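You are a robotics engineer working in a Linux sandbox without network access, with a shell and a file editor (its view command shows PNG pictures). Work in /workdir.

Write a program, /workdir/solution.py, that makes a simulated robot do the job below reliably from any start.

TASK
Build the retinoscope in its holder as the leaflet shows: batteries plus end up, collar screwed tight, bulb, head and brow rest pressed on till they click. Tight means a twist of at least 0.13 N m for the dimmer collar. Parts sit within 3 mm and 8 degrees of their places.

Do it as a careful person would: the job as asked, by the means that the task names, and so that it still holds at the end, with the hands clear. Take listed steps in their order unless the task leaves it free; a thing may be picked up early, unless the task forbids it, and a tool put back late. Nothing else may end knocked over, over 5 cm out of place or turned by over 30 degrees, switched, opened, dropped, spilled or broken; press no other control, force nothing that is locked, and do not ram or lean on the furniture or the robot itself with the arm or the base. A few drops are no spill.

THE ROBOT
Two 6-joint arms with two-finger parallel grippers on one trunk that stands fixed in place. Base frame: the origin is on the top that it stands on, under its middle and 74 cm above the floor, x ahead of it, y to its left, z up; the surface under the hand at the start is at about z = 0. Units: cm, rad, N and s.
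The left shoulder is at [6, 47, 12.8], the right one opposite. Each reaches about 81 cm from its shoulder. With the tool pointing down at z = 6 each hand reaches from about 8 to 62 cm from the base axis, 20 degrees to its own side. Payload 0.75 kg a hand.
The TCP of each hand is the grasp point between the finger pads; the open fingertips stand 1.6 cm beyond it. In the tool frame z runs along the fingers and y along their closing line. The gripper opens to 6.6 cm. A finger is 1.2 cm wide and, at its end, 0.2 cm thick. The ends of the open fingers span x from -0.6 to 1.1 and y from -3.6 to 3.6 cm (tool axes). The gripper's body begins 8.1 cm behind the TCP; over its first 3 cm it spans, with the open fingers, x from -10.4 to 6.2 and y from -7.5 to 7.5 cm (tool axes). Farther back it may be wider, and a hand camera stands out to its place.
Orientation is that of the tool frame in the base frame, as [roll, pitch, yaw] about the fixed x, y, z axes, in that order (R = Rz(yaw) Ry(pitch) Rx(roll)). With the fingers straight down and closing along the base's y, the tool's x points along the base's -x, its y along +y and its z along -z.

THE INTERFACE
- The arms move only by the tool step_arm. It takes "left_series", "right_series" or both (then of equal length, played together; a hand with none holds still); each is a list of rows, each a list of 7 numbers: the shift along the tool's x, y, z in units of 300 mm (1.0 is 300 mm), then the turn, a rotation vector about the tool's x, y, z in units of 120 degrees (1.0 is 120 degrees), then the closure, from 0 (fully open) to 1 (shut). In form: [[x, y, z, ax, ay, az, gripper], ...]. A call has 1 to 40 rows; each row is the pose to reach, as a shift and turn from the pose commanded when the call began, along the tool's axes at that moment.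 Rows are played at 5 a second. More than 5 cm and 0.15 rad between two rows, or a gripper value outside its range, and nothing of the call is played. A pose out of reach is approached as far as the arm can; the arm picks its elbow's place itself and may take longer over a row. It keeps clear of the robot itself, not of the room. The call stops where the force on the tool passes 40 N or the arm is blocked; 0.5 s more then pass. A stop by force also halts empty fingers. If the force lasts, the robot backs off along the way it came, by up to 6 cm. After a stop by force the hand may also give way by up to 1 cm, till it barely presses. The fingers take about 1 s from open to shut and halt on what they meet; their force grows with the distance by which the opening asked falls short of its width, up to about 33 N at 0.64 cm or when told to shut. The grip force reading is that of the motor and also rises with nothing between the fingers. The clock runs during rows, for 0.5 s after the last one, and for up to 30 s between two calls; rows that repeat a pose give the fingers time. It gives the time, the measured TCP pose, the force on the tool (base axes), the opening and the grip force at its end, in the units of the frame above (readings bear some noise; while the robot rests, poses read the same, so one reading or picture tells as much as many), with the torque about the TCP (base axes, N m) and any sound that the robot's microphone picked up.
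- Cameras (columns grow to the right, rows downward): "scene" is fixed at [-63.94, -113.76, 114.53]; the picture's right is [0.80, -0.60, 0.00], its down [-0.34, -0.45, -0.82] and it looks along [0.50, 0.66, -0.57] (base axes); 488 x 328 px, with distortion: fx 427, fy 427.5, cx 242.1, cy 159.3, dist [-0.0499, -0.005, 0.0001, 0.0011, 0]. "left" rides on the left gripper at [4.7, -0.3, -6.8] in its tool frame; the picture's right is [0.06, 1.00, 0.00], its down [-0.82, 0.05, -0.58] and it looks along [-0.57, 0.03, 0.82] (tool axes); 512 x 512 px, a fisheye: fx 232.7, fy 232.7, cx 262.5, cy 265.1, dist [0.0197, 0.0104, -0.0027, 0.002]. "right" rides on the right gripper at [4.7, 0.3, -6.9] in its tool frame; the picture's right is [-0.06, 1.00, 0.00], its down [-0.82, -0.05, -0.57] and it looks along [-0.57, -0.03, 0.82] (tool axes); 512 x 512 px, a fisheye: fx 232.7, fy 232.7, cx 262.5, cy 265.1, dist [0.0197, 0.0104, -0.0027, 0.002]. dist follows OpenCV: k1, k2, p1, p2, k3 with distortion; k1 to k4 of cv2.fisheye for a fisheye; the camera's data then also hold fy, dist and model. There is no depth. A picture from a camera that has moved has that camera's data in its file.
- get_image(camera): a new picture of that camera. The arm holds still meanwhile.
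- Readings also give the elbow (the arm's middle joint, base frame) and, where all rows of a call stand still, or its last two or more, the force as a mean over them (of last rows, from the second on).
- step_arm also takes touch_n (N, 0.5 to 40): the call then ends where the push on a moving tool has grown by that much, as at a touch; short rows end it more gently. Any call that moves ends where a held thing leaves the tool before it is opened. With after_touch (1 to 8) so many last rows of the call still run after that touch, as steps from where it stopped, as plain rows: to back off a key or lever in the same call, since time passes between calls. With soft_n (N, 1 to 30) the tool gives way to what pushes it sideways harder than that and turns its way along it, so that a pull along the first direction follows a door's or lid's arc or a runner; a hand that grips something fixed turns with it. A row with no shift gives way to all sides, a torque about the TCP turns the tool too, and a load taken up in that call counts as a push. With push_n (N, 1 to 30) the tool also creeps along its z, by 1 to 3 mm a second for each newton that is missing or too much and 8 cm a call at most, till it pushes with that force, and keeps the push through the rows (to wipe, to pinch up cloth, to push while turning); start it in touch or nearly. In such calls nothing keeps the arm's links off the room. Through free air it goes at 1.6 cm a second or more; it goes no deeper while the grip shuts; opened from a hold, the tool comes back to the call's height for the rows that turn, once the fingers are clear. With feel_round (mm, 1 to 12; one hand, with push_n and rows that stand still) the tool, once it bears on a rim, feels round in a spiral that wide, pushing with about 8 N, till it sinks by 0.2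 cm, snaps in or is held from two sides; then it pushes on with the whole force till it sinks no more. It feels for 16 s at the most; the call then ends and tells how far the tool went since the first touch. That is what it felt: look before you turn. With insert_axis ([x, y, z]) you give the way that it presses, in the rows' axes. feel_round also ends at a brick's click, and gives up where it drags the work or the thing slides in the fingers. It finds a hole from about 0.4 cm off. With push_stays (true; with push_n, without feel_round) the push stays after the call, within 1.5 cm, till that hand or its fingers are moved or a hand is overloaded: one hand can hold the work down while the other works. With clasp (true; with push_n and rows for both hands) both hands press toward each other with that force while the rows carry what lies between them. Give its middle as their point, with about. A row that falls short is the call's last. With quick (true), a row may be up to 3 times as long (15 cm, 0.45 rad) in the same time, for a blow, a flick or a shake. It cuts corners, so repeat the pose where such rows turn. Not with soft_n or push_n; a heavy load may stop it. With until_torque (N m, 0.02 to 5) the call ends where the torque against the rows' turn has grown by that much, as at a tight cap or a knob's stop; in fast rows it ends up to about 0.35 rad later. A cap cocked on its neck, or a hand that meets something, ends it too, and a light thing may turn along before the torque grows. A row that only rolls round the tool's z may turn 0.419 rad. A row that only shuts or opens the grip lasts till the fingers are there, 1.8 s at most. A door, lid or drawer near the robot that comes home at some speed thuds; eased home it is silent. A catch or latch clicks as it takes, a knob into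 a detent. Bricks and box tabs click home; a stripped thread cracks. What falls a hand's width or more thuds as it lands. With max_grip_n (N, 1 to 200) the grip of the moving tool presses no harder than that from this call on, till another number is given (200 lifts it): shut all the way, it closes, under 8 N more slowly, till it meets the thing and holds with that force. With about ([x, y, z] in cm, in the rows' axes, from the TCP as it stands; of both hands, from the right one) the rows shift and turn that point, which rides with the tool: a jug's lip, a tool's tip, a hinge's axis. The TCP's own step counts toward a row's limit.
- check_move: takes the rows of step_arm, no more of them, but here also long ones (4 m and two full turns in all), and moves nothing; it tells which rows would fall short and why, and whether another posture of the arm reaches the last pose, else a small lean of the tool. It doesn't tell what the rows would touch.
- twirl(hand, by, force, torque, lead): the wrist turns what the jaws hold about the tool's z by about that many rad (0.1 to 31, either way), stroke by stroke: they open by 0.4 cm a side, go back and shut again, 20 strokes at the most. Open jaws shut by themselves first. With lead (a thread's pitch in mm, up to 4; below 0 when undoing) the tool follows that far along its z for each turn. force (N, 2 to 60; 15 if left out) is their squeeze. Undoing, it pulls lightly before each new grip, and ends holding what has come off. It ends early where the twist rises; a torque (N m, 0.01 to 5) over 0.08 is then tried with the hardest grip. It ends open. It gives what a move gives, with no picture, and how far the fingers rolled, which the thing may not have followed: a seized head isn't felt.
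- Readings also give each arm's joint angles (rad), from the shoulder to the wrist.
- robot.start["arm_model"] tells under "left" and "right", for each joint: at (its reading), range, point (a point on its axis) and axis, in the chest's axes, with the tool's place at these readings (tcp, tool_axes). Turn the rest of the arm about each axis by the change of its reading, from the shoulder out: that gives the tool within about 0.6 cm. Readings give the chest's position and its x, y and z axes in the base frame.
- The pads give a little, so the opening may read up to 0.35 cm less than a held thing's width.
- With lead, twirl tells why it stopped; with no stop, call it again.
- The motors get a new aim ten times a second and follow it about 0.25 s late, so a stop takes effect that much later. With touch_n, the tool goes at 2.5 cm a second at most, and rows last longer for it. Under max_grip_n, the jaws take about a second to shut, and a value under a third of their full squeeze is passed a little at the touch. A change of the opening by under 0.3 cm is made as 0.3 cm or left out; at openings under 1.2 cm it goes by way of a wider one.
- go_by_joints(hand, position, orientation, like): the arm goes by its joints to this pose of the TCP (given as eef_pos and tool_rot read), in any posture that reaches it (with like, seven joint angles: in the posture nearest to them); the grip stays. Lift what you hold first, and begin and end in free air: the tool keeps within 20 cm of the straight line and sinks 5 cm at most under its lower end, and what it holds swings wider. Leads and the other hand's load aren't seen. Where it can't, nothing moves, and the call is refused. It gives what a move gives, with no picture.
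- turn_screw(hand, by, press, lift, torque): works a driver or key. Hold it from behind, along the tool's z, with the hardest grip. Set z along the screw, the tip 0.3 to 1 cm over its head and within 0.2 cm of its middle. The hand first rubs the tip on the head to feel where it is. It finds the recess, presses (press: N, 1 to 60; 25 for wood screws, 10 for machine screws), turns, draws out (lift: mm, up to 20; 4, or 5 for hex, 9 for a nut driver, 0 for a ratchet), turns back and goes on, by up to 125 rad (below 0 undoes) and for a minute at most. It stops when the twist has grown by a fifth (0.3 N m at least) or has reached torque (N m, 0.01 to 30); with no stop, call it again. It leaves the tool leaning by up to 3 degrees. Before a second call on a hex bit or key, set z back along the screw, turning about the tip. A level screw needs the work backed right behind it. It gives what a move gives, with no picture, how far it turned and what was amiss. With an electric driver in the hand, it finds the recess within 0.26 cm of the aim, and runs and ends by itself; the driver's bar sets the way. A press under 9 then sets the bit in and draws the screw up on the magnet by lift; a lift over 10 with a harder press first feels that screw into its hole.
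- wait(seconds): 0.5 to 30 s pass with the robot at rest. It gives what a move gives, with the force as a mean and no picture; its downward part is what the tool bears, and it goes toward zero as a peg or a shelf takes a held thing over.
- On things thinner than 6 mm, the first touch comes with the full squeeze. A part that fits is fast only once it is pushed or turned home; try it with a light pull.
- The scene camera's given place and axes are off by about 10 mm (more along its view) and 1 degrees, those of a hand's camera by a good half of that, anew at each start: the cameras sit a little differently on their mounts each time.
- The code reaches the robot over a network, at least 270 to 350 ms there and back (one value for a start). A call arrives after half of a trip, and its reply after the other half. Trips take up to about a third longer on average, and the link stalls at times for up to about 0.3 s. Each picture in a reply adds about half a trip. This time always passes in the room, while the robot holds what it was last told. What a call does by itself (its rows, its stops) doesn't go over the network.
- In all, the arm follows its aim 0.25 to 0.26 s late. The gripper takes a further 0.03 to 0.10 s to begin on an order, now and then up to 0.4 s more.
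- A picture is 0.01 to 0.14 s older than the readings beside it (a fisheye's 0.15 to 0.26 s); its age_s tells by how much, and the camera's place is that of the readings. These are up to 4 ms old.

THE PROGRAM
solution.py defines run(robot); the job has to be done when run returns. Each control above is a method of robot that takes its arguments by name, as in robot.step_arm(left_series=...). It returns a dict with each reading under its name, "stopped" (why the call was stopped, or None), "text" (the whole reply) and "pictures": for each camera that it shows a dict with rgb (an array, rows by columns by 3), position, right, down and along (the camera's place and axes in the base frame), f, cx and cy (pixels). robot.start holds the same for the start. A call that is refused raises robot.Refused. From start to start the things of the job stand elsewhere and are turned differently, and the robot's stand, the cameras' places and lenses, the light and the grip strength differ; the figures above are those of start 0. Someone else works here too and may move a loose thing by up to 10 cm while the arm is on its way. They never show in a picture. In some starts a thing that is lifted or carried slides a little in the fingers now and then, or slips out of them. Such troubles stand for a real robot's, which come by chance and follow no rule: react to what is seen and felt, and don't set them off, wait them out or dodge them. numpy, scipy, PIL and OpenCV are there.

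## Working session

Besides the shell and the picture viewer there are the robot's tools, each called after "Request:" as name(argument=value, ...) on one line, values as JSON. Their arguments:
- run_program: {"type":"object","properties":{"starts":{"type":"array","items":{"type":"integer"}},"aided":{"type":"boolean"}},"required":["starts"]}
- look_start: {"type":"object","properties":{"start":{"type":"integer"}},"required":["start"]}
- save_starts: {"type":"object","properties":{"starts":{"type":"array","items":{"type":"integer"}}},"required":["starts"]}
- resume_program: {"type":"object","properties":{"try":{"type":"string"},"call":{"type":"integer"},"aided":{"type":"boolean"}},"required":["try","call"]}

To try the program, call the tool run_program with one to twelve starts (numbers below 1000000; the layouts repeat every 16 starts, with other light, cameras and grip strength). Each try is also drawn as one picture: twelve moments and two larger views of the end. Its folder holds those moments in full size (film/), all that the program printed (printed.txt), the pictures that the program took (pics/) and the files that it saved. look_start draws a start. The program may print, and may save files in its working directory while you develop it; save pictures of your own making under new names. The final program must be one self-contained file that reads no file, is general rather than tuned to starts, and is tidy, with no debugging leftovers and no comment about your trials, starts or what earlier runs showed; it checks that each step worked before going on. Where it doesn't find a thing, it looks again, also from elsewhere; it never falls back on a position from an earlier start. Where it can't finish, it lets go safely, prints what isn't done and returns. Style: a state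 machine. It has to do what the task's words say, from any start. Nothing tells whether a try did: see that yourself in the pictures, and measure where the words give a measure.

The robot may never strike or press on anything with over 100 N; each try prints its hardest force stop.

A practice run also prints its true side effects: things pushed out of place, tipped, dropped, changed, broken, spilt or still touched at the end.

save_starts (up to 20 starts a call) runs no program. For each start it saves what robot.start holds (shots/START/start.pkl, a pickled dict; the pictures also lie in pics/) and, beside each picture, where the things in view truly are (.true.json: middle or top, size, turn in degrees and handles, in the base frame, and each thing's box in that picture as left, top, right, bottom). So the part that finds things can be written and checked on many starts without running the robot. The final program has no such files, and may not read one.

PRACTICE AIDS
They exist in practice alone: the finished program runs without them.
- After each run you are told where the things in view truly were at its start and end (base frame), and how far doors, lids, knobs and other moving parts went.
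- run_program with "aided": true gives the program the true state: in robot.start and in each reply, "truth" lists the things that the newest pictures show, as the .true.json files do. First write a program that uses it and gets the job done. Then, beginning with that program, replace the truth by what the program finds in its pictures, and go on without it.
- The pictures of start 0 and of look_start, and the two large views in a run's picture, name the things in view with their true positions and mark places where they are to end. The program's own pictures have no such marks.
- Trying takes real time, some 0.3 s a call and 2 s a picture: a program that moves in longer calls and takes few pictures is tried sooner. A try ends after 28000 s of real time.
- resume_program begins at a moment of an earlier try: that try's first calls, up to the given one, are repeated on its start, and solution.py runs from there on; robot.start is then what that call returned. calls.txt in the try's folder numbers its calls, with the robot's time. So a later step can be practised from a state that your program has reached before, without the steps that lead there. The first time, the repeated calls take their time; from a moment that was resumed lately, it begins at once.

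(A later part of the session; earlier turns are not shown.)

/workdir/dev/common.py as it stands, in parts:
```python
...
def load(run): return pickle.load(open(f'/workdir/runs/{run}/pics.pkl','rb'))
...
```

```bash
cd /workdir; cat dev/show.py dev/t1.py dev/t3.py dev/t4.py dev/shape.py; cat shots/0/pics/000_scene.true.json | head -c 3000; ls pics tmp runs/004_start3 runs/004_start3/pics
```

```text
import sys,pickle,cv2,numpy as np
def grid(ims,n):
    while len(ims)%n: ims.append(np.zeros_like(ims[0]))
    return np.vstack([np.hstack(ims[i:i+n]) for i in range(0,len(ims),n)])
if __name__=='__main__':
    P=pickle.load(open(sys.argv[1]+'/pics.pkl','rb'))
    idx=eval(sys.argv[2]); n=int(sys.argv[3]); sc=float(sys.argv[4]); crop=eval(sys.argv[5]) if len(sys.argv)>5 else (0,0,512,512)
    ims=[]
    for i in idx:
        im=P[i]['rgb'][::-1,::-1,::-1][crop[1]:crop[3],crop[0]:crop[2]]
        im=cv2.resize(im,None,fx=sc,fy=sc,interpolation=cv2.INTER_CUBIC).copy()
        cv2.putText(im,f"{i} {P[i]['tag']}",(4,16),0,0.55,(0,0,255),2); ims.append(im)
    cv2.imwrite('tmp/m.png',grid(ims,n))
from common import *
exec(source('abc'))
def fingers(v,p):
    out=[]
    for side,s in FINGERS.items():
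        out.append(Body('finger',v.T@inv(v.read)@p['tool']@pose([0,side*p['width']/2,0]),s))
    return out
def camfit(p,free=False):
    v=View(p); v.blockers=fingers(v,p)
    B=[]
    for n in ('board','holder'):
        o=tru(p,n); B.append(Body(n,pose(o['centre'][:2]+[0],about(EZ,o['yaw']))))
    bel=[Belief(v,0.6,3)]
    for r in ((20,),(10,),(5,),(3,2)):
        v.blockers=fingers(v,p); G=fit([v],B,B,bel,r)
    return v,B,G
if __name__=='__main__':
  ims=[]
  for s in (0,1,2,4,5,6):
    P=load(f'005_start{s}')
    for i in (0,1,3,4,5,7,8,9,10):
        p=P[i]; t=time.time(); v,B,G=camfit(p)
        D=inv(v.read)@v.T; Rt=p['tool'][:3,:3]
        print(s,p['tag'],'dp(tool)',(Rt.T@(v.T[:3,3]-v.read[:3,3])).round(2),'rot(tool)',np.degrees(Rt.T@turn_vector(v.T[:3,:3]@v.read[:3,:3].T)).round(1),[np.round(g.agreement()).tolist() for g in G],round(time.time()-t,2)) if s<3 else 0
        if s==1 and i in(1,5): ims.append(overlay(v,G,size=900))
  cv2.imwrite('tmp/m.png',grid(ims,2))
from t1 import *
NAMES={'handle':'pe handle','battery':'battery','sleeve':'sleeve','collar':'collar','bulb':'bulb','head':'head','brow rest':'brow'}
def truebodies(p):
    out=[]
    for k,n in NAMES.items():
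        for o in p['truth']:
            if n in o['name']:
                b=Body(k); R=about(EZ,o['yaw'])@about(EX,o['tilt']); b.T=pose(o['centre']-R@b.middle,R); b.o=o; out.append(b)
    return out
if __name__=='__main__':
  F={n:[] for n in PAINT}
  px=np.mgrid[0:512:2,0:512:2][::-1].transpose(1,2,0).astype(float)
  for s in (0,1,2,4,5,6,7,8,9,11,12,13):
    P=load(f'005_start{s}')
    for i in (1,3,5,7,8,9,10):
        v,B,G=camfit(P[i])
        if sum(g.agreement()[0] for g in G)/sum(g.agreement()[1] for g in G)<0.38: continue
        T=truebodies(P[i]); sc=B+T+v.blockers
        d,paint,own=v.cast(v.rays(px.reshape(-1,2)),sc); paint=paint.reshape(256,256); own=own.reshape(256,256)
        ok=v.inside(px,10)&(px[...,1]<230)
        for j,b in enumerate(sc):
            if hasattr(b,'o') and b.o['tilt']>3: ok&=~cv2.dilate((own==j).astype(np.uint8),np.ones((9,9))).astype(bool)
        im=v.rgb[::2,::2]; tab=np.median(im[ok&(paint==PAINT['table'])],0)
        c=im*150/tab; l=np.log(c+12); f=np.stack([np.log((c.mean(-1)+12)/162),l[...,0]-l[...,1],l[...,2]-l[...,1]],-1)
        for n,k in PAINT.items():
            m=cv2.erode((paint==k).astype(np.uint8),np.ones((3,3) if n not in('red','steel','rim','brass','glass') else (2,2))).astype(bool)&ok
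            x=f[m]
            if len(x): F[n].append(x[np.random.permutation(len(x))[:300]])
  can=np.full((900,1800,3),255,np.uint8)
  for n,x in F.items():
    if x:
        x=np.vstack(x); q=np.percentile(x,[5,25,50,75,95],axis=0)
        print('%-7s %6d'%(n,len(x)),' | '.join(' '.join('%5.2f'%a for a in q[:,k]) for k in range(3)))
from t1 import *
from scipy.optimize import least_squares
# finger silhouettes: parameters of the hull + a mount per hand
def hull(x):
    t0,t1_,th,b0,b1,yi,yo=x
    return np.array([[t0,0,1.6],[t1_,0,1.6],[t0,th,1.6],[t1_,th,1.6],[b0,yi,-3],[b1,yi,-3],[b0,yo,-3],[b1,yo,-3]])
sets=[load('006_start8')[:6]]
for s in (0,1,2,4,5,6,7,8,9,11,12,13):
    P=load(f'005_start{s}'); sets+=[[P[i] for i in (0,1,2,3)],[P[i] for i in (4,6,7,8,9)]]
x=np.array([-0.45,0.45,0.2,-2.1,2.1,0.3,1.8]); M=np.zeros((len(sets),6))
views=[[View(p) for p in S] for S in sets]
NOM={}
for S,V in zip(sets,views):
    NOM.setdefault(S[0]['hand'],[]).extend(inv(p['tool'])@v.read for p,v in zip(S,V))
NOM={h:pose(np.mean([T[:3,3] for T in L],0),Rotation.from_matrix([T[:3,:3] for T in L]).mean().as_matrix()) for h,L in NOM.items()}
def mount(k,m): N=NOM[sets[k][0]['hand']]; return pose(N[:3,3]+m[:3],turn(m[3:])@N[:3,:3])
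for it,reach in enumerate((30,20,12,6,4,3,2)):
    H=hull(x); sol=[Solid(H*[1,sd,1],'hand',spacing=0.15) for sd in(1,-1)]; obs=[]; keepG=[]
    for k,(S,V) in enumerate(zip(sets,views)):
        for p,v in zip(S,V):
            v.T=shifted(mount(k,M[k]),[0,0,100]); B=[Body('finger',pose([0,sd*p['width']/2,100]),[s]) for s,sd in zip(sol,(1,-1))]
            for b,sd in zip(B,(1,-1)):
                g=Edges(v,b,B); g.paints=np.where(g.own,PAINT['hand'],PAINT['room']); g.search(reach,reach>4); keepG.append(g)
                m=(g.points[:,2]>-2.9)&(g.trust>0.4); Q=g.points[m]*[1,sd,1]
                t=(1.6-Q[:,2])/4.6; lo=x[0]*(1-t)+x[3]*t; hi=x[1]*(1-t)+x[4]*t; yl=x[5]*t; yh=x[2]*(1-t)+x[6]*t
                obs.append((k,v,sd,p['width'],t,(Q[:,0]-lo)/(hi-lo),(Q[:,1]-yl)/(yh-yl),g.found[m],g.normals[m]))
    def res(z):
        x,M=z[:7],z[7:].reshape(-1,6); out=[(M/[.5,.5,.5,.01,.01,.01]).ravel(),[(x[2]-0.2)*30]]; Ts=[mount(k,m) for k,m in enumerate(M)]
        for k,v,sd,w,t,a,b,found,n in obs:
            Q=np.c_[(1-a)*(x[0]*(1-t)+x[3]*t)+a*(x[1]*(1-t)+x[4]*t),sd*(w/2+(1-b)*x[5]*t+b*(x[2]*(1-t)+x[6]*t)),1.6-4.6*t]
            out.append(((v.lens((Q-Ts[k][:3,3])@Ts[k][:3,:3])-found)*n).sum(1)*0.5)
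        return np.concatenate(out)
    z=np.r_[x,M.ravel()]
    for _ in range(3):
        r=res(z); J=np.stack([(res(z+1e-4*e)-r)/1e-4 for e in np.eye(len(z))],1); w=1/(1+(r/(reach/6))**2); w[:M.size+1]=1
        z=z-np.linalg.solve(J.T@(w[:,None]*J),J.T@(w*r))
    x,M=z[:7],z[7:].reshape(-1,6); print(x.round(2),np.median(abs(r[M.size:]))*2)
print(np.c_[M[:,:3],np.degrees(M[:,3:])].round(2)[:9]); print('mean',M.mean(0).round(3),'sd',M.std(0).round(3))
for h,N in NOM.items(): print(h,N[:3,3].round(2))
cv2.imwrite('tmp/m.png',grid([overlay(v,keepG,(255,230),170,600) for v in (views[0][0],views[0][3],views[0][5],views[4][0],views[3][1],views[8][1])],3))
"""joint refinement of solid dimensions (and lens) given fitted problems"""
import numpy as np
def refine(ns, problems, kinds, lens=False, verbose=True):
    SH=ns['SHAPES']; carry=ns['carry']
    names=[(k,i,a) for k in kinds for i in range(len(SH[k])) for a in ('hx','hy','z0','z1','x','y')]
    ix={n:i for i,n in enumerate(names)}; N=len(names)
    A=np.zeros((N,N)); b=np.zeros(N); out=[]; res=[]
    for groups,beliefs in problems:
        slot={id(x.thing):6*i for i,x in enumerate(beliefs)}; M=6*len(beliefs)+10
        H=np.zeros((M+N,M+N)); g=np.zeros(M+N)
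        for x in beliefs:
            s=slot[id(x.thing)]; H[s:s+6,s:s+6]+=x.firmness; g[s:s+6]+=x.firmness@x.error()
        H[np.arange(M-10,M),np.arange(M-10,M)]+=1/np.array(([0.02,0.02,5,5,0.02] if lens==2 else [0.02,1e-6,1e-6,1e-6,1e-6] if lens else [1e-6]*5)*2)**2
        for G in groups:
            miss,Jb,Jv=G.linearise(); w=G.weights*G.trust/(1+(miss/0.6)**2); res.append(miss[G.trust>0.4])
            J=np.zeros((len(miss),M+N))
            if id(G.body) in slot: J[:,slot[id(G.body)]:slot[id(G.body)]+6]=Jb
            if id(G.view) in slot: J[:,slot[id(G.view)]:slot[id(G.view)]+6]=Jv
            o=M-10+5*(G.view.hand=='right'); d=G.pixels-G.view.c
            J[:,o]=(d*G.normals).sum(1); J[:,o+1]=d[:,1]*G.normals[:,1]; J[:,o+2:o+4]=G.normals; J[:,o+4]=(d*G.normals).sum(1)*((d/G.view.f)**2).sum(1)
            if G.body.kind in kinds:
                L=Jb[:,:3]@G.body.T[:3,:3]
                for i,s in enumerate(G.body.solids):
                    m=(np.abs(G.points[:,None]-s.points[None]).sum(2)<1e-9).any(1)
                    lo,hi=s.corners.min(0),s.corners.max(0); u=(G.points[m]-(lo+hi)/2)/(hi-lo)*2
                    k=M+ix[(G.body.kind,i,'hx')]
                    flat=hi[2]-lo[2]<0.02
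                    J[m,k]=L[m,0]*u[:,0]; J[m,k+1]=L[m,1]*u[:,1]
                    J[m,k+2]=0 if flat else L[m,2]*(1-u[:,2])/2; J[m,k+3]=L[m,2]*(1 if flat else (1+u[:,2])/2); J[m,k+4]=L[m,0]; J[m,k+5]=L[m,1]
            H+=J.T@(w[:,None]*J); g+=J.T@(w*miss)
        Hi=np.linalg.inv(H[:M,:M]); A+=H[M:,M:]-H[M:,:M]@Hi@H[:M,M:]; b+=g[M:]-H[M:,:M]@Hi@g[:M]; out.append((Hi,H[:M,M:],g[:M]))
    pri=np.array([1/0.2**2 if a in('hx','hy','z0','z1') else (1/0.1**2 if k=='board' and i else 1e8) for k,i,a in names])
    for n in ns.get('FIXED',[]):
        if n in ix: pri[ix[n]]=1e8
    C=np.linalg.inv(A+np.diag(pri)); d=-C@b
    print('rms',np.sqrt(np.mean(np.concatenate(res)**2)).round(2),'med',np.median(abs(np.concatenate(res))).round(2))
    for k in kinds:
        for i,s in enumerate(SH[k]):
            j=ix[(k,i,'hx')]; lo,hi=s.corners.min(0),s.corners.max(0); v=np.r_[(hi-lo)[:2]/2,lo[2],hi[2],((hi+lo)/2)[:2]]
            sd=np.sqrt(np.diag(C))[j:j+6]
            print('%-9s %2d'%(k,i),' '.join('%s %.2f%+.3f%s'%(a,v[m],d[j+m],'?' if sd[m]>0.03 else ' ') for m,a in enumerate(('hx','hy','z0','z1','x','y')) if pri[j+m]<1e7))
    if lens:
        for Hi,B,g in out: print('lens',(-Hi@(g+B@d))[-10:].round(3))
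{"time_s": 0.0, "things": [{"name": "handle holder", "centre": [18.4, 5.3, 1.7], "size": [12.0, 11.0, 3.4], "yaw": 9.0, "tilt": 0, "foot_top_z": [0.0, 3.4], "box": [203, 169, 236, 193]}, {"name": "retinoscope handle", "centre": [23.5, -0.1, 2.7], "size": [3.2, 3.7, 10.8], "yaw": -25.0, "tilt": 88, "foot_top_z": [0.5, 5.0], "box": [230, 168, 246, 189]}, {"name": "battery", "centre": [14.2, -14.7, 3.3], "size": [2.6, 2.6, 5.0], "yaw": -90.0, "tilt": 0, "foot_top_z": [0.8, 5.8], "box": [238, 198, 245, 211]}, {"name": "battery", "centre": [19.8, -15.7, 3.3], "size": [2.6, 2.6, 5.0], "yaw": -172.0, "tilt": 0, "foot_top_z": [0.8, 5.8], "box": [251, 193, 257, 207]}, {"name": "focusing sleeve", "centre": [1.9, -12.9, 1.3], "size": [2.8, 2.8, 3.0], "yaw": 97.0, "tilt": 90, "foot_top_z": [-0.4, 3.0], "box": [208, 213, 218, 223]}, {"name": "dimmer collar", "centre": [19.7, -23.9, 2.3], "size": [3.8, 3.8, 3.0], "yaw": -102.0, "tilt": 0, "foot_top_z": [0.8, 3.8], "box": [263, 210, 269, 219]}, {"name": "retinoscope bulb", "centre": [18.4, -19.3, 1.4], "size": [1.2, 1.2, 3.2], "yaw": 88.0, "tilt": 90, "foot_top_z": [0.7, 2.1]}, {"name": "retinoscope head", "centre": [9.6, -13.0, 2.0], "size": [3.0, 2.5, 6.8], "yaw": -168.0, "tilt": 92, "foot_top_z": [0.7, 3.4], "box": [221, 202, 238, 215]}, {"name": "brow rest", "centre": [7.1, -18.2, 1.5], "size": [4.4, 1.4, 1.8], "yaw": 14.0, "tilt": 90, "foot_top_z": [0.8, 2.2], "box": [228, 216, 237, 225]}, {"name": "orange t-shirt", "centre": [30.2, 48.7, 2.8], "corners": [[21.1, 56.5, 1.3], [28.6, 37.7, 1.1], [41.8, 43.9, 0.7], [30.6, 58.7, 3.8]], "top_z": 7.3, "own_corners": [[23.9, 50.5, 0.2], [26.7, 41.8, 0.2], [29.8, 39.1, 0.1], [25.8, 56.9, 0.1]], "lies_open": 0.2, "neck": [40.1, 46.6, 0.2], "box": [166, 113, 214, 140]}, {"name": "retinoscope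 board", "centre": [14.2, -14.7, 1.4], "size": [19.0, 19.0, 2.8], "yaw": -90.0, "tilt": 0, "foot_top_z": [0.0, 2.8], "box": [209, 188, 266, 234]}, {"name": "retinoscope leaflet", "centre": [51.5, -7.3, 13.3], "size": [42.0, 19.3, 26.5], "yaw": -85.0, "tilt": 0, "foot_top_z": [0.0, 26.5], "box": [249, 96, 352, 200]}]}pics:

runs/004_start3:
calls.txt
film
film.png
pics
pics.pkl
printed.txt
solution.py

runs/004_start3/pics:
000_left.json
000_left.png
000_right.json
000_right.png
000_scene.json
000_scene.png
004_left.json
004_left.png
009_right.json
009_right.png
012_right.json
012_right.png
014_right.json
014_right.png
016_right.json
016_right.png
019_right.json
019_right.png

tmp:
a0.png
a1.png
a10.png
a11.png
a2.png
a3.png
a4.png
a5.png
a6.png
a7.png
a8.png
a9.png
m.png
scenes.png
```

```bash
cd /workdir; python3 dev/show.py runs/006_start8 "16 17 18 19 20 21 22 23 24 25" 4 0.9
```

```text
Traceback (most recent call last):
  File "/workdir/dev/show.py", line 7, in <module>
    idx=eval(sys.argv[2]); n=int(sys.argv[3]); sc=float(sys.argv[4]); crop=eval(sys.argv[5]) if len(sys.argv)>5 else (0,0,512,512)
  File "<string>", line 1
    16 17 18 19 20 21 22 23 24 25
       ^^
SyntaxError: invalid syntax
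```

```bash
cd /workdir; python3 dev/show.py runs/006_start8 "range(16,26)" 4 1.4 "(96,60,416,380)"; cp tmp/m.png tmp/m1.png; python3 -c "
import pickle
P=pickle.load(open('runs/004_start3/pics.pkl','rb'))
print([(i,p['tag']) for i,p in enumerate(P)])"
```

```text
[(0, 'leaf'), (1, 'leaf'), (2, 'leaf'), (3, 'leaf'), (4, 'leaf'), (5, 'leaf')]
```

View /workdir/tmp/m1.png

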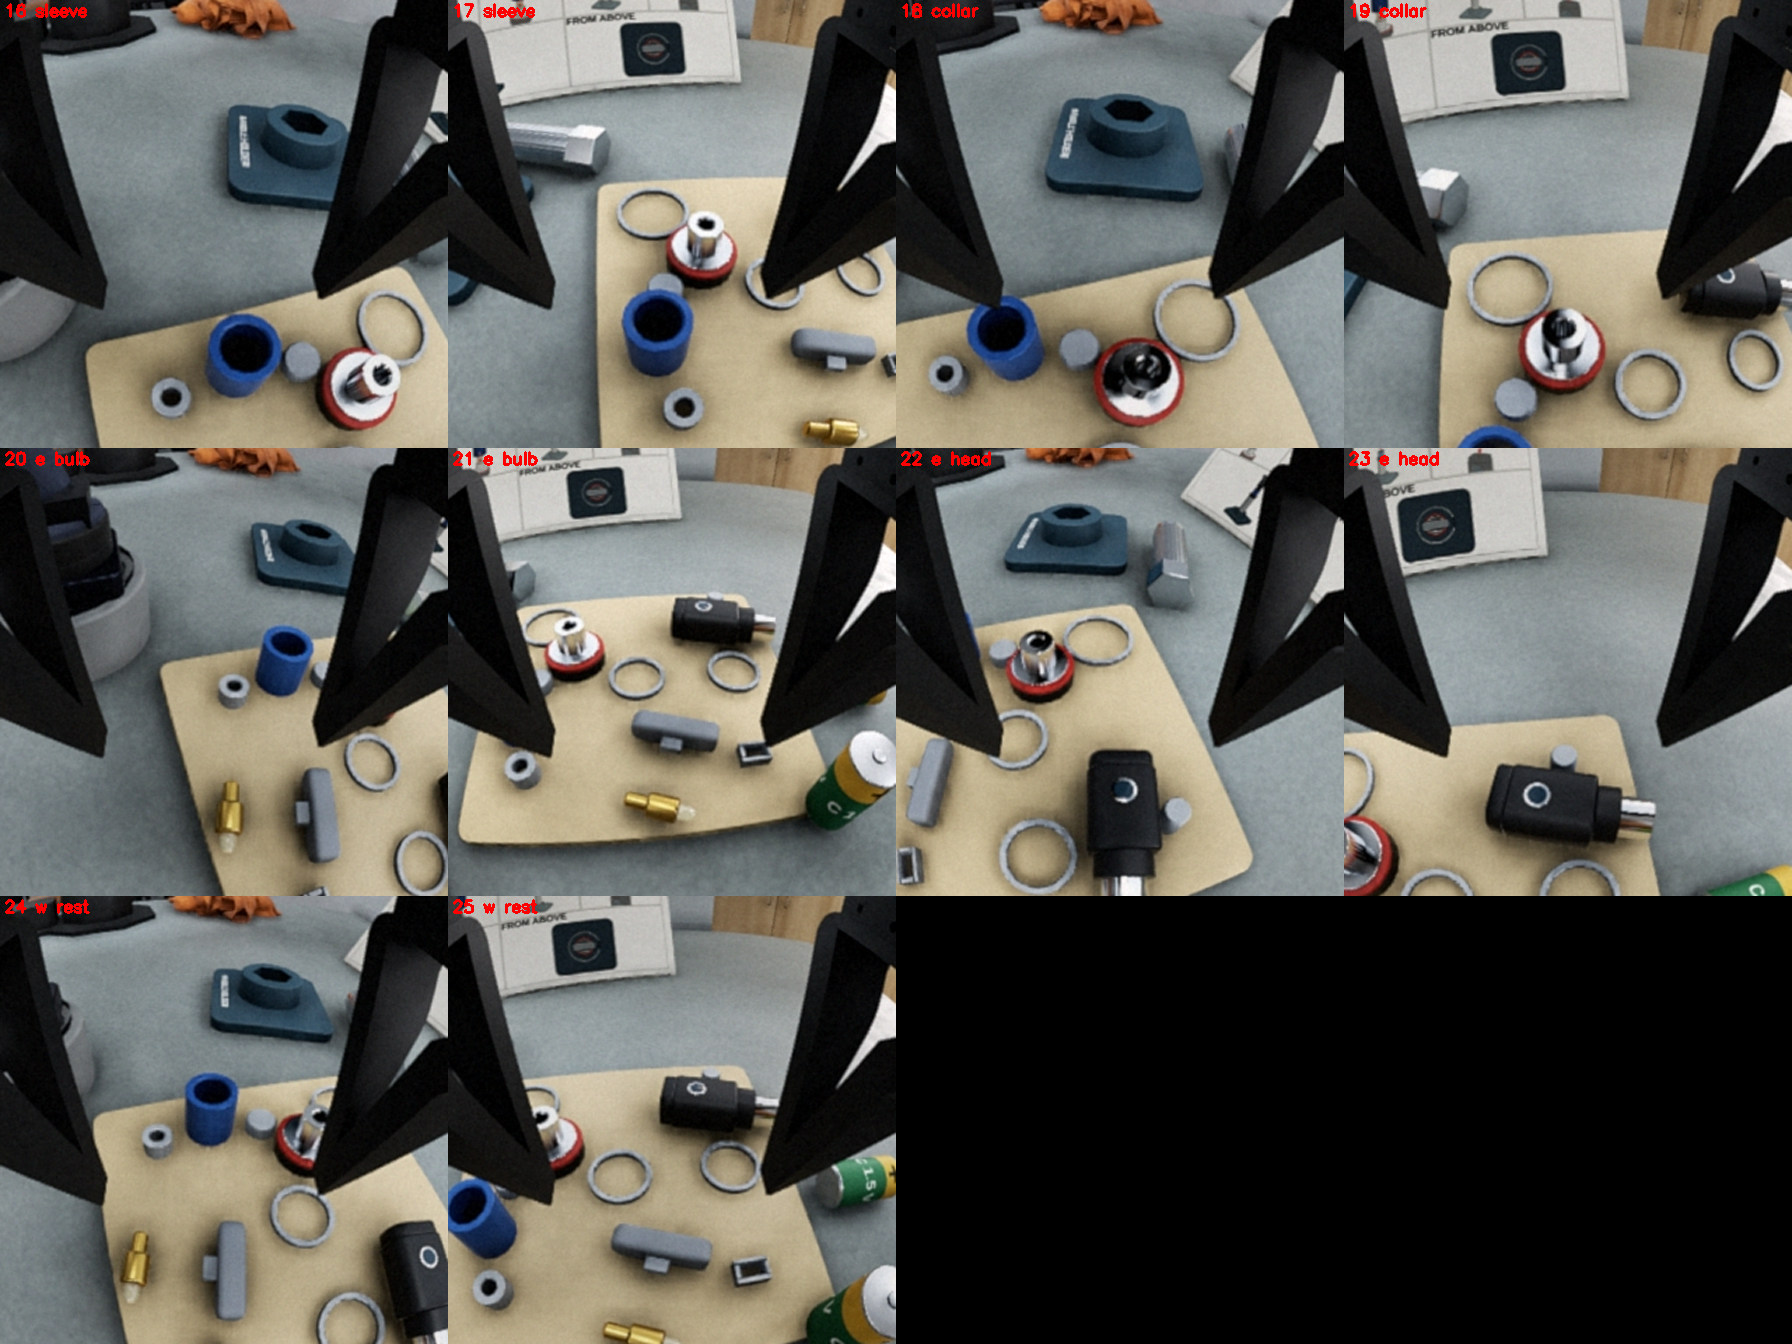

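```bash
cd /workdir; cat > dev/lay.py <<'E'
import json,sys
for n in (eval(sys.argv[1]) if len(sys.argv)>1 else range(16)):
    T=json.load(open(f'shots/{n}/pics/000_scene.true.json'))['things']
    s=''
    for o in T:
        k=o['name'].replace('retinoscope ','').replace('handle holder','H').replace('focusing ','').replace('dimmer ','')[:4]
        if 'yaw' in o and k not in('leaf',): s+=' %s(%g,%g,%g|%d,%d)'%(k,*o['centre'],o['yaw'],o['tilt'])
    print(n,s)
E
python3 dev/lay.py; python3 dev/show.py runs/004_start3 "[1,2,3,4]" 2 1.6
```

```text
0  H(18.4,5.3,1.7|9,0) hand(23.5,-0.1,2.7|-25,88) batt(14.2,-14.7,3.3|-90,0) batt(19.8,-15.7,3.3|-172,0) slee(1.9,-12.9,1.3|97,90) coll(19.7,-23.9,2.3|-102,0) bulb(18.4,-19.3,1.4|88,90) head(9.6,-13,2|-168,92) brow(7.1,-18.2,1.5|14,90) boar(14.2,-14.7,1.4|-90,0)
1  H(16.7,8.8,1.7|31,0) hand(6.1,-19,6.2|-113,0) batt(21.1,-23.6,3.3|159,0) batt(8.4,-27.4,1.3|178,90) slee(17.7,-16.5,2.3|-172,0) coll(5.2,-24.7,1.9|96,15) bulb(10.7,-12.6,1.4|-96,90) head(5.5,-12.9,2|66,90) brow(12.7,-19.4,1.5|-133,90) boar(14.6,-14.6,1.4|-89,0)
2  H(20.8,8.4,1.7|75,0) hand(19.8,-10.2,6.2|-93,0) batt(7.7,-15.1,3.3|25,0) batt(13.3,-21.9,3.3|-53,0) slee(14,-12.2,2.3|133,0) coll(19.5,-16.2,2.3|-93,0) bulb(7.8,-9.6,2.5|-93,0) head(19.6,-24.4,2|108,92) brow(6.7,-23.5,1.5|-1,90)
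3  H(15.2,1.3,1.7|-160,0) hand(18.5,-13,6.2|-90,0) batt(5.6,-19.3,3.3|145,0) batt(12.6,-25.1,3.3|-50,0) slee(12.5,-19.1,2.3|90,0) coll(18.5,-19,2.3|-90,0) bulb(10.6,-15.7,1.4|-134,90) head(18.6,-25,4.2|-90,0) brow(6.6,-24.6,1.8|-90,0) boar(12.5,-19.1,1.4|-90,0)
4  H(17.7,6.6,1.7|-44,0) hand(20.2,-8.7,6.2|-90,0) batt(0.5,-22.2,1.3|-89,90) batt(14.8,-23.6,3.3|79,0) slee(14.2,-8.7,2.3|-90,0) coll(20.2,-14.7,2.3|-90,0) bulb(8.2,-8.7,2.5|-90,0) head(13.5,-15.9,4.3|-180,1) brow(5.3,-15,1.5|-114,90) boar(14.2,-14.7,1.4|-90,0)
5  H(19,6.8,1.7|119,0) hand(20.2,-8.7,6.2|-90,0) batt(14.2,-14.7,3.3|-90,0) batt(7.5,-13.9,3.3|73,0) slee(14.2,-8.7,2.3|-90,0) coll(20.2,-14.7,2.3|-90,0) bulb(9.4,-9.8,1.4|105,90) head(3.8,-21.9,1.8|-48,102) brow(14.5,-21.3,1.7|13,0) boar(14.2,-14.7,1.4|-90,0)
6  H(21.4,11.2,1.7|-103,0) hand(30.1,-6.8,1.6|84,90) batt(11.3,-14.2,3.3|-177,0) batt(14.2,-20.7,3.3|-50,0) slee(14.2,-8.7,2.3|-90,0) coll(20.2,-14.7,2.3|-90,0) bulb(5.3,-11.9,1.4|48,90) head(20.2,-20.7,4.2|-90,0) brow(8.2,-20.2,1.8|-90,0) boar(14.2,-14.7,1.4|-90,0)
7  H(21.5,7.9,1.7|23,0) hand(20.6,-0.3,2.5|-177,80) batt(7.1,-15.8,3.3|16,0) batt(15.2,-21.5,3.3|-51,0) slee(2.9,-21.2,1.3|-83,90) coll(21.3,-15.6,2.3|-91,0) bulb(14.5,-11.2,1.4|44,90) head(21.2,-21.6,4.2|-91,0) brow(12.8,-15.6,1.5|-73,90) boar(15.3,-15.5,1.4|-91,0)
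8  H(21.6,6.7,1.7|-109,0) hand(28.8,-0.5,1.6|156,90) batt(4.8,-23.4,3.3|-180,0) batt(12.1,-28.3,1.3|-180,90) slee(11.3,-8,2.3|-11,0) coll(16.2,-10.9,2.3|87,0) bulb(5.9,-15.1,1.4|-23,90) head(17.9,-20.7,2|165,92) brow(9.5,-16.2,1.5|72,90)
9  H(20.1,12.7,1.7|51,0) hand(20.2,-8.7,6.2|-90,0) batt(14.2,-14.7,3.3|-90,0) batt(7.1,-13.2,3.3|-113,0) slee(14.2,-8.7,2.3|-90,0) coll(3.8,-20.8,2|-176,20) bulb(8.2,-8.7,2.5|-90,0) head(10.6,-19.8,2|-177,92) brow(20.1,-25.8,0.9|-1,180) boar(14.2,-14.7,1.4|-90,0)
10  H(20.8,4,1.7|-95,0) hand(19.6,-8.6,6.2|-90,0) batt(5.6,-12.2,3.3|159,0) batt(13.6,-20.6,3.3|-50,0) slee(13.6,-8.6,2.3|-90,0) coll(19.6,-14.6,2.3|-90,0) head(19.6,-20.6,4.2|-90,0) brow(5.4,-23.2,1.5|-163,90)
11  H(21.7,9.3,1.7|-60,0) hand(21.4,-7.9,6.2|-92,0) batt(19.8,-13.1,3.3|-98,0) batt(1.7,-20.2,1.3|89,90) slee(15.4,-7.8,2.3|-92,0) coll(8.8,-12.6,2.3|66,0) bulb(14.6,-15.9,1.4|81,90) head(21.1,-19.9,4.2|-92,0) brow(12.7,-23.6,1.4|31,109) boar(15.3,-13.8,1.4|-92,0)
12  H(15.7,-2.5,1.7|42,0) hand(7.5,-23.2,6.2|37,0) batt(12.9,-23.6,3.3|-86,0) batt(10.3,-30.3,3.3|-167,0) slee(12.5,-17.6,2.3|-86,0) coll(18.9,-23.1,2.3|-86,0) bulb(16.2,-19,1.5|-141,97) head(19.3,-29.1,4.2|-86,0) brow(5.5,-31.2,1.5|-90,90)
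13  H(19.2,5.6,1.7|48,0) hand(20.2,-8.7,6.2|-90,0) batt(14.2,-14.7,3.3|-90,0) batt(9.3,-11.3,3.3|27,0) slee(14.2,-8.7,2.3|-90,0) coll(20.2,-14.7,2.3|-90,0) bulb(10.5,-24,1.4|82,90) head(3.1,-23.3,1.2|13,90) brow(8.2,-16.9,1.5|176,90) boar(14.2,-14.7,1.4|-90,0)
14  H(21.9,7.7,1.7|95,0) hand(19.9,-7.8,6.2|-88,0) batt(14.1,-14,3.3|-88,0) batt(9.3,-10.8,3.3|138,0) slee(13.9,-8,2.3|-88,0) coll(21.5,-13.3,2.3|-92,0) bulb(-0.4,-15.2,0.6|165,90) head(20.3,-19.8,4.2|-88,0) brow(8.3,-19.7,1.8|-88,0)
15  H(18.7,10.5,1.7|132,0) hand(20.5,-8.5,6.2|-93,0) batt(14.2,-14.2,3.3|-93,0) batt(5.3,-12.9,3.3|-146,0) slee(20.5,-22.8,2.3|98,0) coll(20.1,-16.6,2.3|-93,0) bulb(16.2,-23.9,1.4|-13,90) head(10.9,-19.9,2|164,90) brow(4.9,-21.5,1.5|16,90)
```

View /workdir/tmp/m.png

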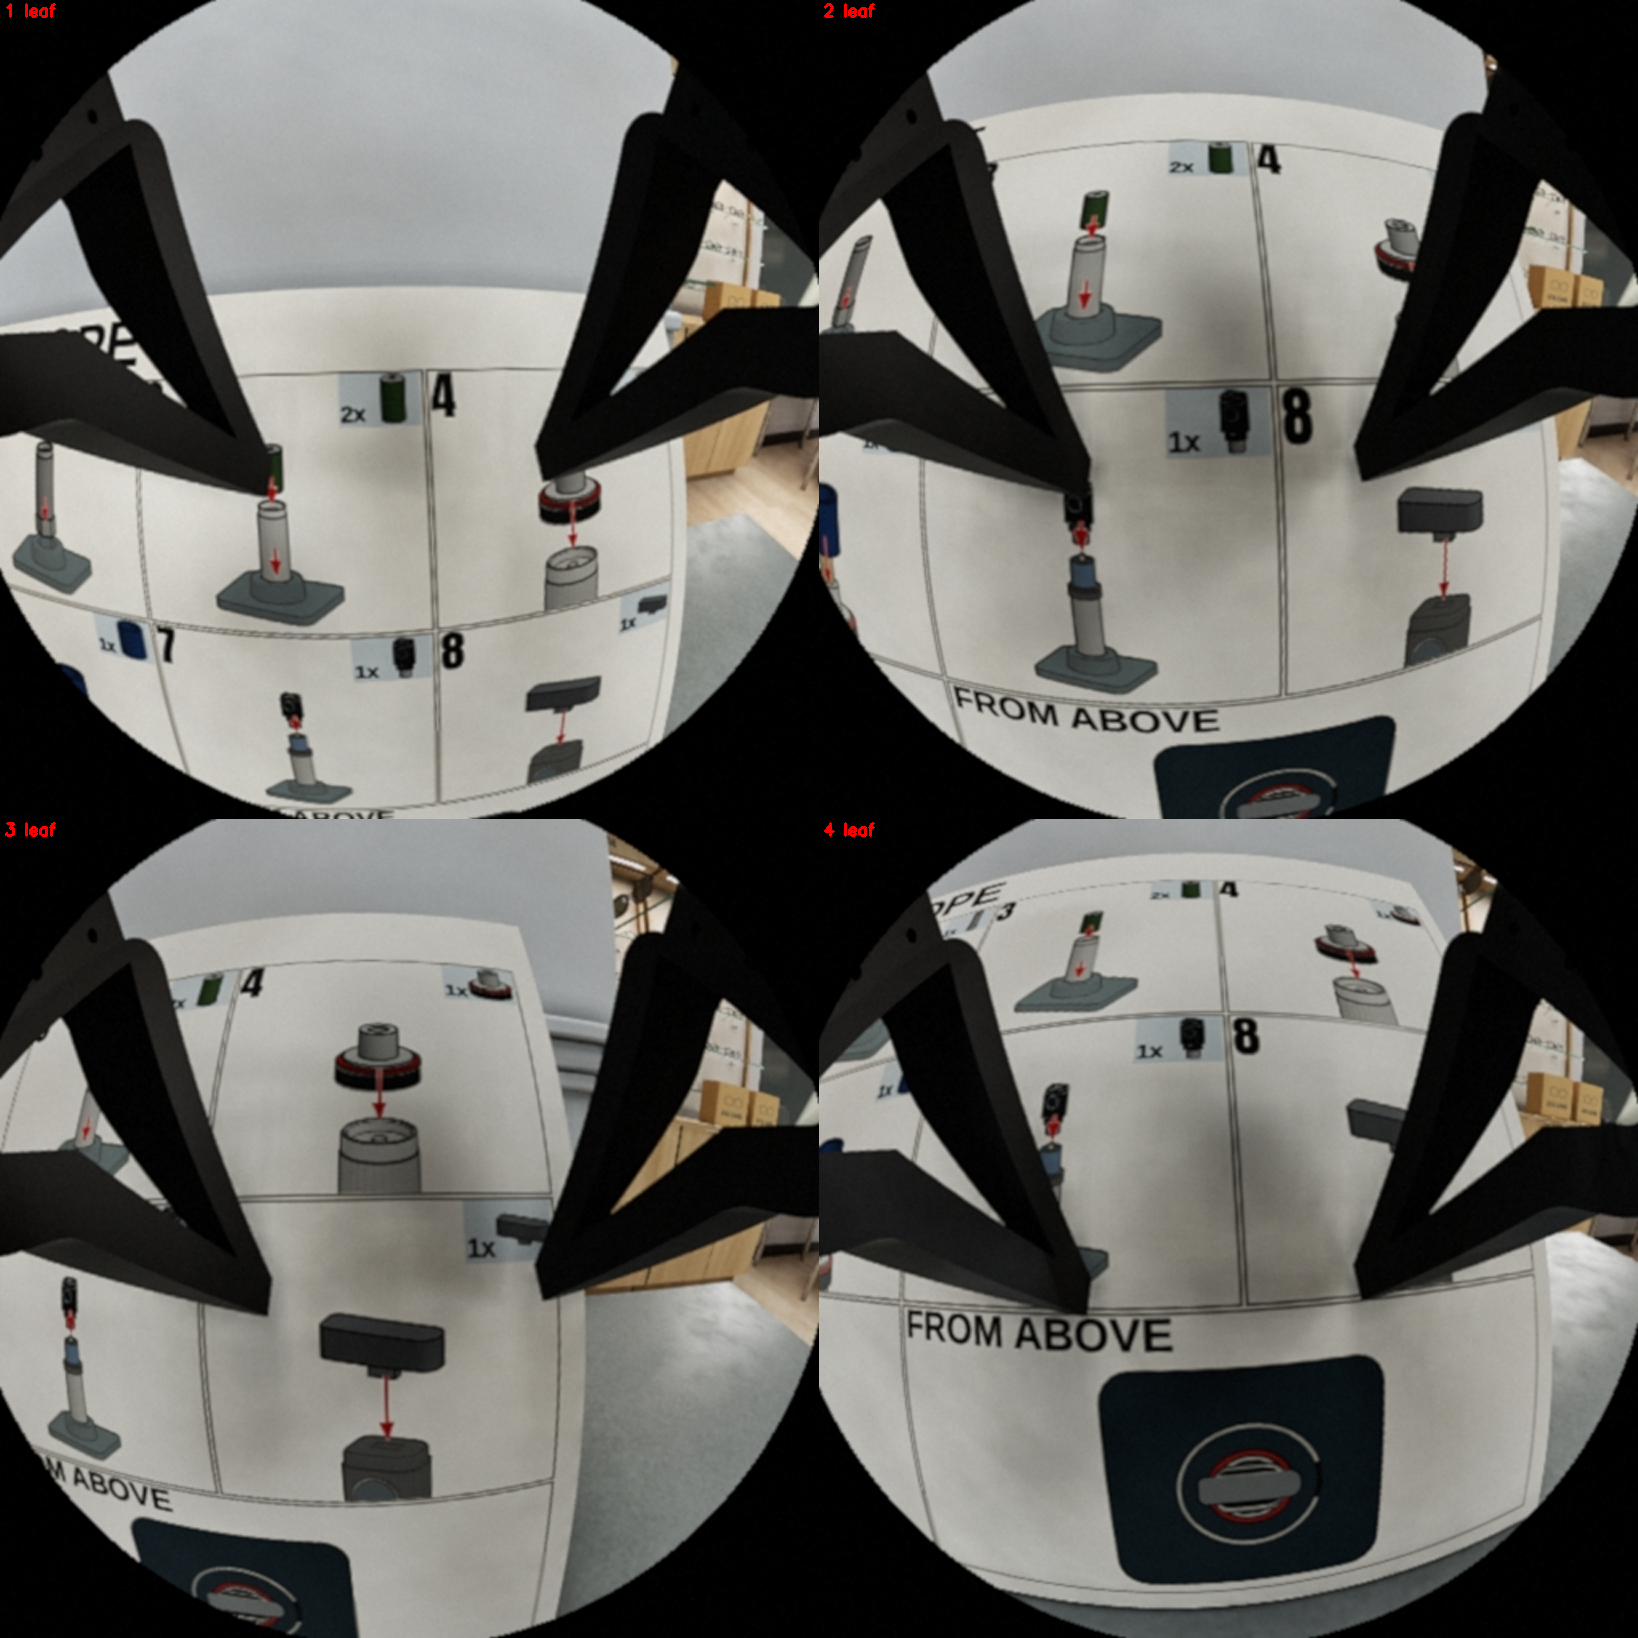

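```bash
cd /workdir; cat exp/e2.py; cut -c1-220 runs/004_start3/printed.txt | head -60; head -c 1500 runs/004_start3/calls.txt; python3 - <<'E'
import pickle
S=pickle.load(open('shots/3/start.pkl','rb'))
print(S.keys()); print(S['arm_model']['left']['range']); print(S['pictures']['left'].keys())
E
```

```text
def run(robot):
    L, R = Arm(robot,'left'), Arm(robot,'right')
    for a in (L,R): print(gap(a.fk(a.q), a.T), a.ik(a.T)-a.q)
    def cam_at(a, p, heading, lean):
        Rm = tool_axes(heading, lean)
        return pose(np.array(p) - Rm @ [4.7,0,-6.8], Rm)
    L.move(pose([30,20,28], tool_axes(0,30)))
    for p in ([41,5,14],[44,0,24]):
        if L.move(cam_at(L,p,0,35)): L.snap('leaf')
    L.move(pose([30,30,28], tool_axes(0,0)))
    R.move(pose([33,-25,28], tool_axes(0,30)))
    for p in ([46,-15,27],[44,-15,19],[44,-22,20],[41,-16,13],[39,2,13]):
        if R.move(cam_at(R,p,4,35)): R.snap('leaf')
    R.move(pose([30,-25,25], tool_axes(0,0)))
    # check_move
    R.move(pose([15,-20,22], tool_axes(90,0)))
    for p in ([0,-15,16],[0,-8,16],[2,-5,8],[20,12,15]):
        T = pose(p, tool_axes(90,0))
        rep = robot.check_move(right_series=[R.row(blend(R.cmd,T,k/4)) for k in range(1,5)])
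        print(p, rep)
    # friction
    T0 = pose([22,0,20], tool_axes(70,30)); R.move(T0)
    for a, T0 in ((R,T0),(L,pose([20,20,20], tool_axes(-70,0)))):
        if a is L: R.move(pose([25,-25,25], tool_axes(70,0))); L.move(T0)
        q0 = a.ik(T0)
        for ax in range(3):
            for d in list(np.arange(1,8)*0.25)+list(np.arange(6,-8,-1)*0.25)+[0]:
                T = shifted(T0, np.eye(3)[ax]*d); a.move(T)
                print(a.name, ax, '%5.2f'%d, (a.T[:3,3]-T0[:3,3]).round(2), 'dq mrad', ((a.ik(T)-a.q)*1000).round(0), 'F', a.force.round(1))
    save()
(np.float64(0.09813905667704279), np.float64(0.1577292439589132)) [-0.00086426 -0.00680183  0.00987121  0.0005931  -0.00539414 -0.00201796]
(np.float64(0.024131239356426602), np.float64(0.1704381994011366)) [ 0.00221141 -0.00051997  0.00081218 -0.00192611 -0.00117353 -0.00038496]
unreachable left [51.75033438  0.         21.12557535]
[0, -15, 16] {'stopped': None, 'text': 'every row is in reach', 'every row is in reach': '', 'truth': [{'name': 'handle holder', 'centre': [15.2, 1.3, 1.7], 'size': [12.0, 11.0, 3.4], 'yaw': -160.0, 'tilt': 0, 'foot_top_
[0, -8, 16] {'stopped': None, 'text': 'every row is in reach', 'every row is in reach': '', 'truth': [{'name': 'handle holder', 'centre': [15.2, 1.3, 1.7], 'size': [12.0, 11.0, 3.4], 'yaw': -160.0, 'tilt': 0, 'foot_top_z
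[2, -5, 8] {'stopped': None, 'text': 'every row is in reach', 'every row is in reach': '', 'truth': [{'name': 'handle holder', 'centre': [15.2, 1.3, 1.7], 'size': [12.0, 11.0, 3.4], 'yaw': -160.0, 'tilt': 0, 'foot_top_z'
[20, 12, 15] {'stopped': None, 'text': 'right hand would fall short: row 4 (row 4: the arm is stretched; short by 4.7 cm and 0.0 rad; no clear posture reaches the last pose from here; it does with the tool turned by [0.5
right 0  0.25 [ 0.16 -0.22 -0.37] dq mrad [-4. -3. -3. 11. -8. -9.] F [ -4.1 -10.   -3.3]
right 0  0.50 [ 0.39 -0.28 -0.36] dq mrad [-4. -1. -5. 12. -8. -9.] F [-3.2 -7.2 -1.2]
right 0  0.75 [ 0.64 -0.31 -0.5 ] dq mrad [-3. -2. -8. 11. -7. -8.] F [-3.9 -9.5 -2.6]
right 0  1.00 [ 0.93 -0.3  -0.51] dq mrad [-2. -2. -9. 12. -6. -8.] F [-3.9 -9.7 -2.6]
right 0  1.25 [ 1.1  -0.31 -0.38] dq mrad [ -4.  -1.  -9.  12.  -5. -11.] F [ -4.3 -10.4  -3.7]
right 0  1.50 [ 1.43 -0.18 -0.35] dq mrad [-3. -2. -5. 13. -6. -9.] F [ -4.2 -10.2  -4. ]
right 0  1.75 [ 1.64 -0.23 -0.39] dq mrad [-4. -2. -7. 12. -5. -9.] F [-3.9 -9.8 -3.9]
right 0  1.50 [ 1.64 -0.21 -0.37] dq mrad [ 2. -5. -3.  9. -6. -2.] F [-1.8 -5.7 -2.2]
right 0  1.25 [ 1.47 -0.15 -0.38] dq mrad [ 3. -8.  1.  9. -7. -2.] F [ 0.5 -0.8  1.1]
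right 0  1.00 [ 1.2  -0.09 -0.41] dq mrad [  3. -11.   5.   8.  -8.  -3.] F [1.2 1.4 0.8]
right 0  0.75 [ 1.    0.   -0.45] dq mrad [  2. -14.   7.   8.  -9.  -5.] F [2.9 6.6 2.4]
right 0  0.50 [ 0.72 -0.02 -0.58] dq mrad [  3. -17.   7.   8. -10.  -2.] F [3.1 7.8 3.5]
right 0  0.25 [ 0.51 -0.06 -0.85] dq mrad [  3. -17.   4.   8.  -7.  -2.] F [3.7 9.  2.9]
right 0  0.00 [ 0.16  0.02 -0.84] dq mrad [  0. -20.   5.   9.  -8.  -4.] F [3.6 8.5 1.6]
right 0 -0.25 [ 0.03  0.04 -0.89] dq mrad [  3. -22.   7.   7.  -9.  -3.] F [ 4.3 10.5  2.2]
right 0 -0.50 [-0.22  0.05 -0.99] dq mrad [  2. -25.   9.   8. -10.  -3.] F [ 4.3 11.1  2.6]
right 0 -0.75 [-0.42  0.1  -1.02] dq mrad [  2. -26.   8.   8. -10.  -2.] F [ 4.3 12.2  2.1]
right 0 -1.00 [-0.62  0.07 -1.06] dq mrad [  6. -27.  10.   6. -11.   1.] F [ 4.6 12.8  2. ]
right 0 -1.25 [-0.9   0.09 -1.07] dq mrad [  5. -29.  10.   6. -12.   0.] F [ 4.2 11.6  1.5]
right 0 -1.50 [-1.17  0.16 -1.05] dq mrad [  4. -30.  13.   7. -12.  -0.] F [ 4.  11.1  0.6]
right 0 -1.75 [-1.4   0.14 -1.04] dq mrad [  5. -29.  13.   7. -13.   1.] F [ 4.4 13.   1.8]
right 0  0.00 [ 0.09 -0.23 -0.8 ] dq mrad [  0. -12.  -5.  11.  -8.  -8.] F [-2.  -4.6 -4. ]
right 1  0.25 [ 0.15 -0.04 -0.39] dq mrad [ 2. -4. -3. 10. -7. -6.] F [-2.8 -9.8 -4.1]
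right 1  0.50 [ 0.19  0.21 -0.48] dq mrad [ 2. -4. -5.  9. -4. -3.] F [ -3.2 -10.6  -4. ]
right 1  0.75 [ 0.12  0.53 -0.48] dq mrad [ 1. -5. -5.  9. -5. -4.] F [ -3.  -10.6  -4.1]
right 1  1.00 [ 0.09  0.73 -0.43] dq mrad [ 1. -4. -4.  8. -7. -4.] F [ -2.9 -10.9  -4.7]
right 1  1.25 [ 0.17  0.97 -0.42] dq mrad [ 3. -4. -4.  8. -6. -3.] F [ -3.1 -10.9  -4.1]
right 1  1.50 [ 0.17  1.23 -0.41] dq mrad [ 3. -5. -3.  7. -6. -3.] F [ -3.  -11.   -4.3]
right 1  1.75 [ 0.19  1.46 -0.48] dq mrad [ 4. -5. -5.  8. -7. -2.] F [ -2.7 -10.9  -3.7]
right 1  1.50 [ 0.19  1.47 -0.48] dq mrad [  2. -13.   6.   9. -10.  -4.] F [1.3 2.7 1.9]
right 1  1.25 [ 0.13  1.28 -0.87] dq mrad [  0. -21.   6.  10.  -9.  -6.] F [2.4 8.9 2.2]
right 1  1.00 [ 0.1   1.17 -1.05] dq mrad [ -2. -28.  12.  11. -11.  -8.] F [ 3.8 12.2  2.5]
right 1  0.75 [ 0.04  0.95 -1.17] dq mrad [ -4. -29.  11.  12. -10. -10.] F [ 3.9 14.1  2.3]
right 1  0.50 [ 0.1  0.7 -1.2] dq mrad [ -3. -29.   7.  12.  -6.  -6.] F [ 4.  13.2  2.1]
right 1  0.25 [ 0.11  0.52 -1.21] dq mrad [ -3. -32.  11.  13.  -7.  -8.] F [ 4.1 13.6  2.3]
right 1  0.00 [ 0.09  0.19 -1.22] dq mrad [ -3. -29.   7.  13.  -6.  -6.] F [ 3.8 12.6  1.7]
right 1 -0.25 [ 0.09 -0.07 -1.13] dq mrad [ -4. -28.   9.  12.  -7.  -6.] F [ 4.1 13.5  2. ]
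right 1 -0.50 [ 0.12 -0.25 -1.08] dq mrad [ -4. -30.  12.  11.  -9.  -6.] F [ 4.  13.1  2.1]
right 1 -0.75 [ 0.15 -0.5  -1.01] dq mrad [ -2. -29.  12.  11. -10.  -5.] F [ 3.9 13.   1.8]
right 1 -1.00 [ 0.12 -0.79 -0.99] dq mrad [ -3. -29.  11.  11. -11.  -4.] F [ 3.8 13.2  2.1]
right 1 -1.25 [ 0.07 -1.05 -0.97] dq mrad [ -3. -28.  11.  12. -10.  -7.] F [ 4.1 12.9  1.8]
right 1 -1.50 [ 0.13 -1.35 -0.96] dq mrad [ -1. -26.  10.  12. -10.  -5.] F [ 4.4 13.   2.5]
right 1 -1.75 [ 0.15 -1.57 -0.95] dq mrad [ -2. -29.  12.  11. -11.  -6.] F [ 3.9 12.8  2.4]
right 1  0.00 [ 0.25 -0.41 -0.5 ] dq mrad [  5.  -1. -12.   6.  -1.   3.] F [-2.7 -9.9 -3.8]
right 2  0.25 [ 0.26 -0.32 -0.28] dq mrad [ 5. -4. -8.  6. -1.  3.] F [-3.  -9.8 -3.8]
right 2  0.50 [ 0.22 -0.29 -0.06] dq mrad [ 4. -5. -6.  7. -4.  2.] F [-2.3 -9.4 -4.2]
right 2  0.75 [ 0.26 -0.24  0.27] dq mrad [ 4. -8. -3.  7. -6.  2.] F [-2.5 -9.5 -4.5]
right 2  1.00 [ 0.24 -0.28  0.29] dq mrad [ 4. -9. -8.  7. -3.  2.] F [-2.1 -7.1 -4.5]
right 2  1.25 [ 0.25 -0.21  0.59] dq mrad [  4. -10.  -5.   7.  -2.   2.] F [-2.2 -8.3 -4.3]
right 2  1.50 [ 0.25 -0.2   0.9 ] dq mrad [  4. -11.  -2.   8.  -7.   2.] F [-2.4 -8.2 -4.4]
right 2  1.75 [ 0.22 -0.2   1.01] dq mrad [  4. -12.  -4.   8.  -6.   2.] F [-2.  -7.  -4.8]
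right 2  1.50 [ 0.25 -0.16  1.05] dq mrad [  4. -11.   3.   8. -10.   2.] F [-0.  -0.5  0.5]
right 2  1.25 [ 0.29 -0.02  1.12] dq mrad [  4. -10.  10.   7.  -9.   2.] F [1.  3.2 3.8]
1 2.7 s step_arm
2 5.9 s step_arm
3 6.2 s get_image
4 10.0 s step_arm
5 12.3 s step_arm
6 15.1 s step_arm
7 15.4 s get_image
8 17.4 s step_arm
9 17.7 s get_image
10 19.7 s step_arm
11 20.1 s get_image
12 22.2 s step_arm
13 22.6 s get_image
14 25.6 s step_arm
15 25.9 s get_image
16 29.7 s step_arm
17 33.4 s step_arm
18 33.8 s check_move
19 34.1 s check_move
20 34.4 s check_move
21 34.7 s check_move
22 37.6 s step_arm
23 39.0 s step_arm
24 40.5 s step_arm
25 42.0 s step_arm
26 43.4 s step_arm
27 44.8 s step_arm
28 46.2 s step_arm
29 47.7 s step_arm
30 49.1 s step_arm
31 50.5 s step_arm
32 52.0 s step_arm
33 53.4 s step_arm
34 54.9 s step_arm
35 56.3 s step_arm
36 57.7 s step_arm
37 59.2 s step_arm
38 60.6 s step_arm
39 62.1 s step_arm
40 63.6 s step_arm
41 65.0 s step_arm
42 66.5 s step_arm
43 67.9 s step_arm
44 69.4 s step_arm
45 70.8 s step_arm
46 72.2 s step_arm
47 73.7 s step_arm
48 75.1 s step_arm
49 76.5 s step_arm
50 78.0 s step_arm
51 79.4 s step_arm
52 80.8 s step_arm
53 82.5 s step_arm
54 83.9 s step_arm
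55 85.4 s step_arm
56 86.8 s step_arm
57 88.2 s step_arm
58 89.6 s step_arm
59 91.1 s step_arm
60 92.5 s step_arm
61 94.0 s step_arm
62 95.4 s step_arm
63 96.8 s step_arm
64 98.2 s step_arm
65 99.7 s step_arm
66 101.1 s step_arm
67 102.5 s step_arm
68 104.1 s step_arm
69 105.5 s step_arm
70 106.9 s step_arm
71 108.4 s step_arm
72 109.8 s step_arm
73 111.3 s step_arm
74 112.7 s step_arm
75 114.2 s step_arm
76 115.7 s step_arm
77 117.1 s step_arm
78 118.5 s step_arm
79 dict_keys(['stopped', 'text', 'clock', 'left_eef_pos', 'left_tool_rot', 'left_contact_force', 'left_ft_torque', 'left_gripper_width', 'left_grip_force', 'left_joint angles', 'left_elbow', 'right_eef_pos', 'right_tool_rot', 'right_contact_force', 'right_ft_torque', 'right_gripper_width', 'right_grip_force', 'right_joint angles', 'right_elbow', 'chest position', 'chest axes', 'pictures', 'arm_model'])
[[-3.05433, 3.05433], [-1.81514, 1.22173], [0.0, 0.0], [0.03491, 3.10669], [-3.05433, 3.05433], [-1.8326, 2.19911], [-3.05433, 3.05433]]
dict_keys(['position', 'right', 'down', 'along', 'f', 'cx', 'cy', 'fy', 'dist', 'model', 'age_s', 'rgb'])
```

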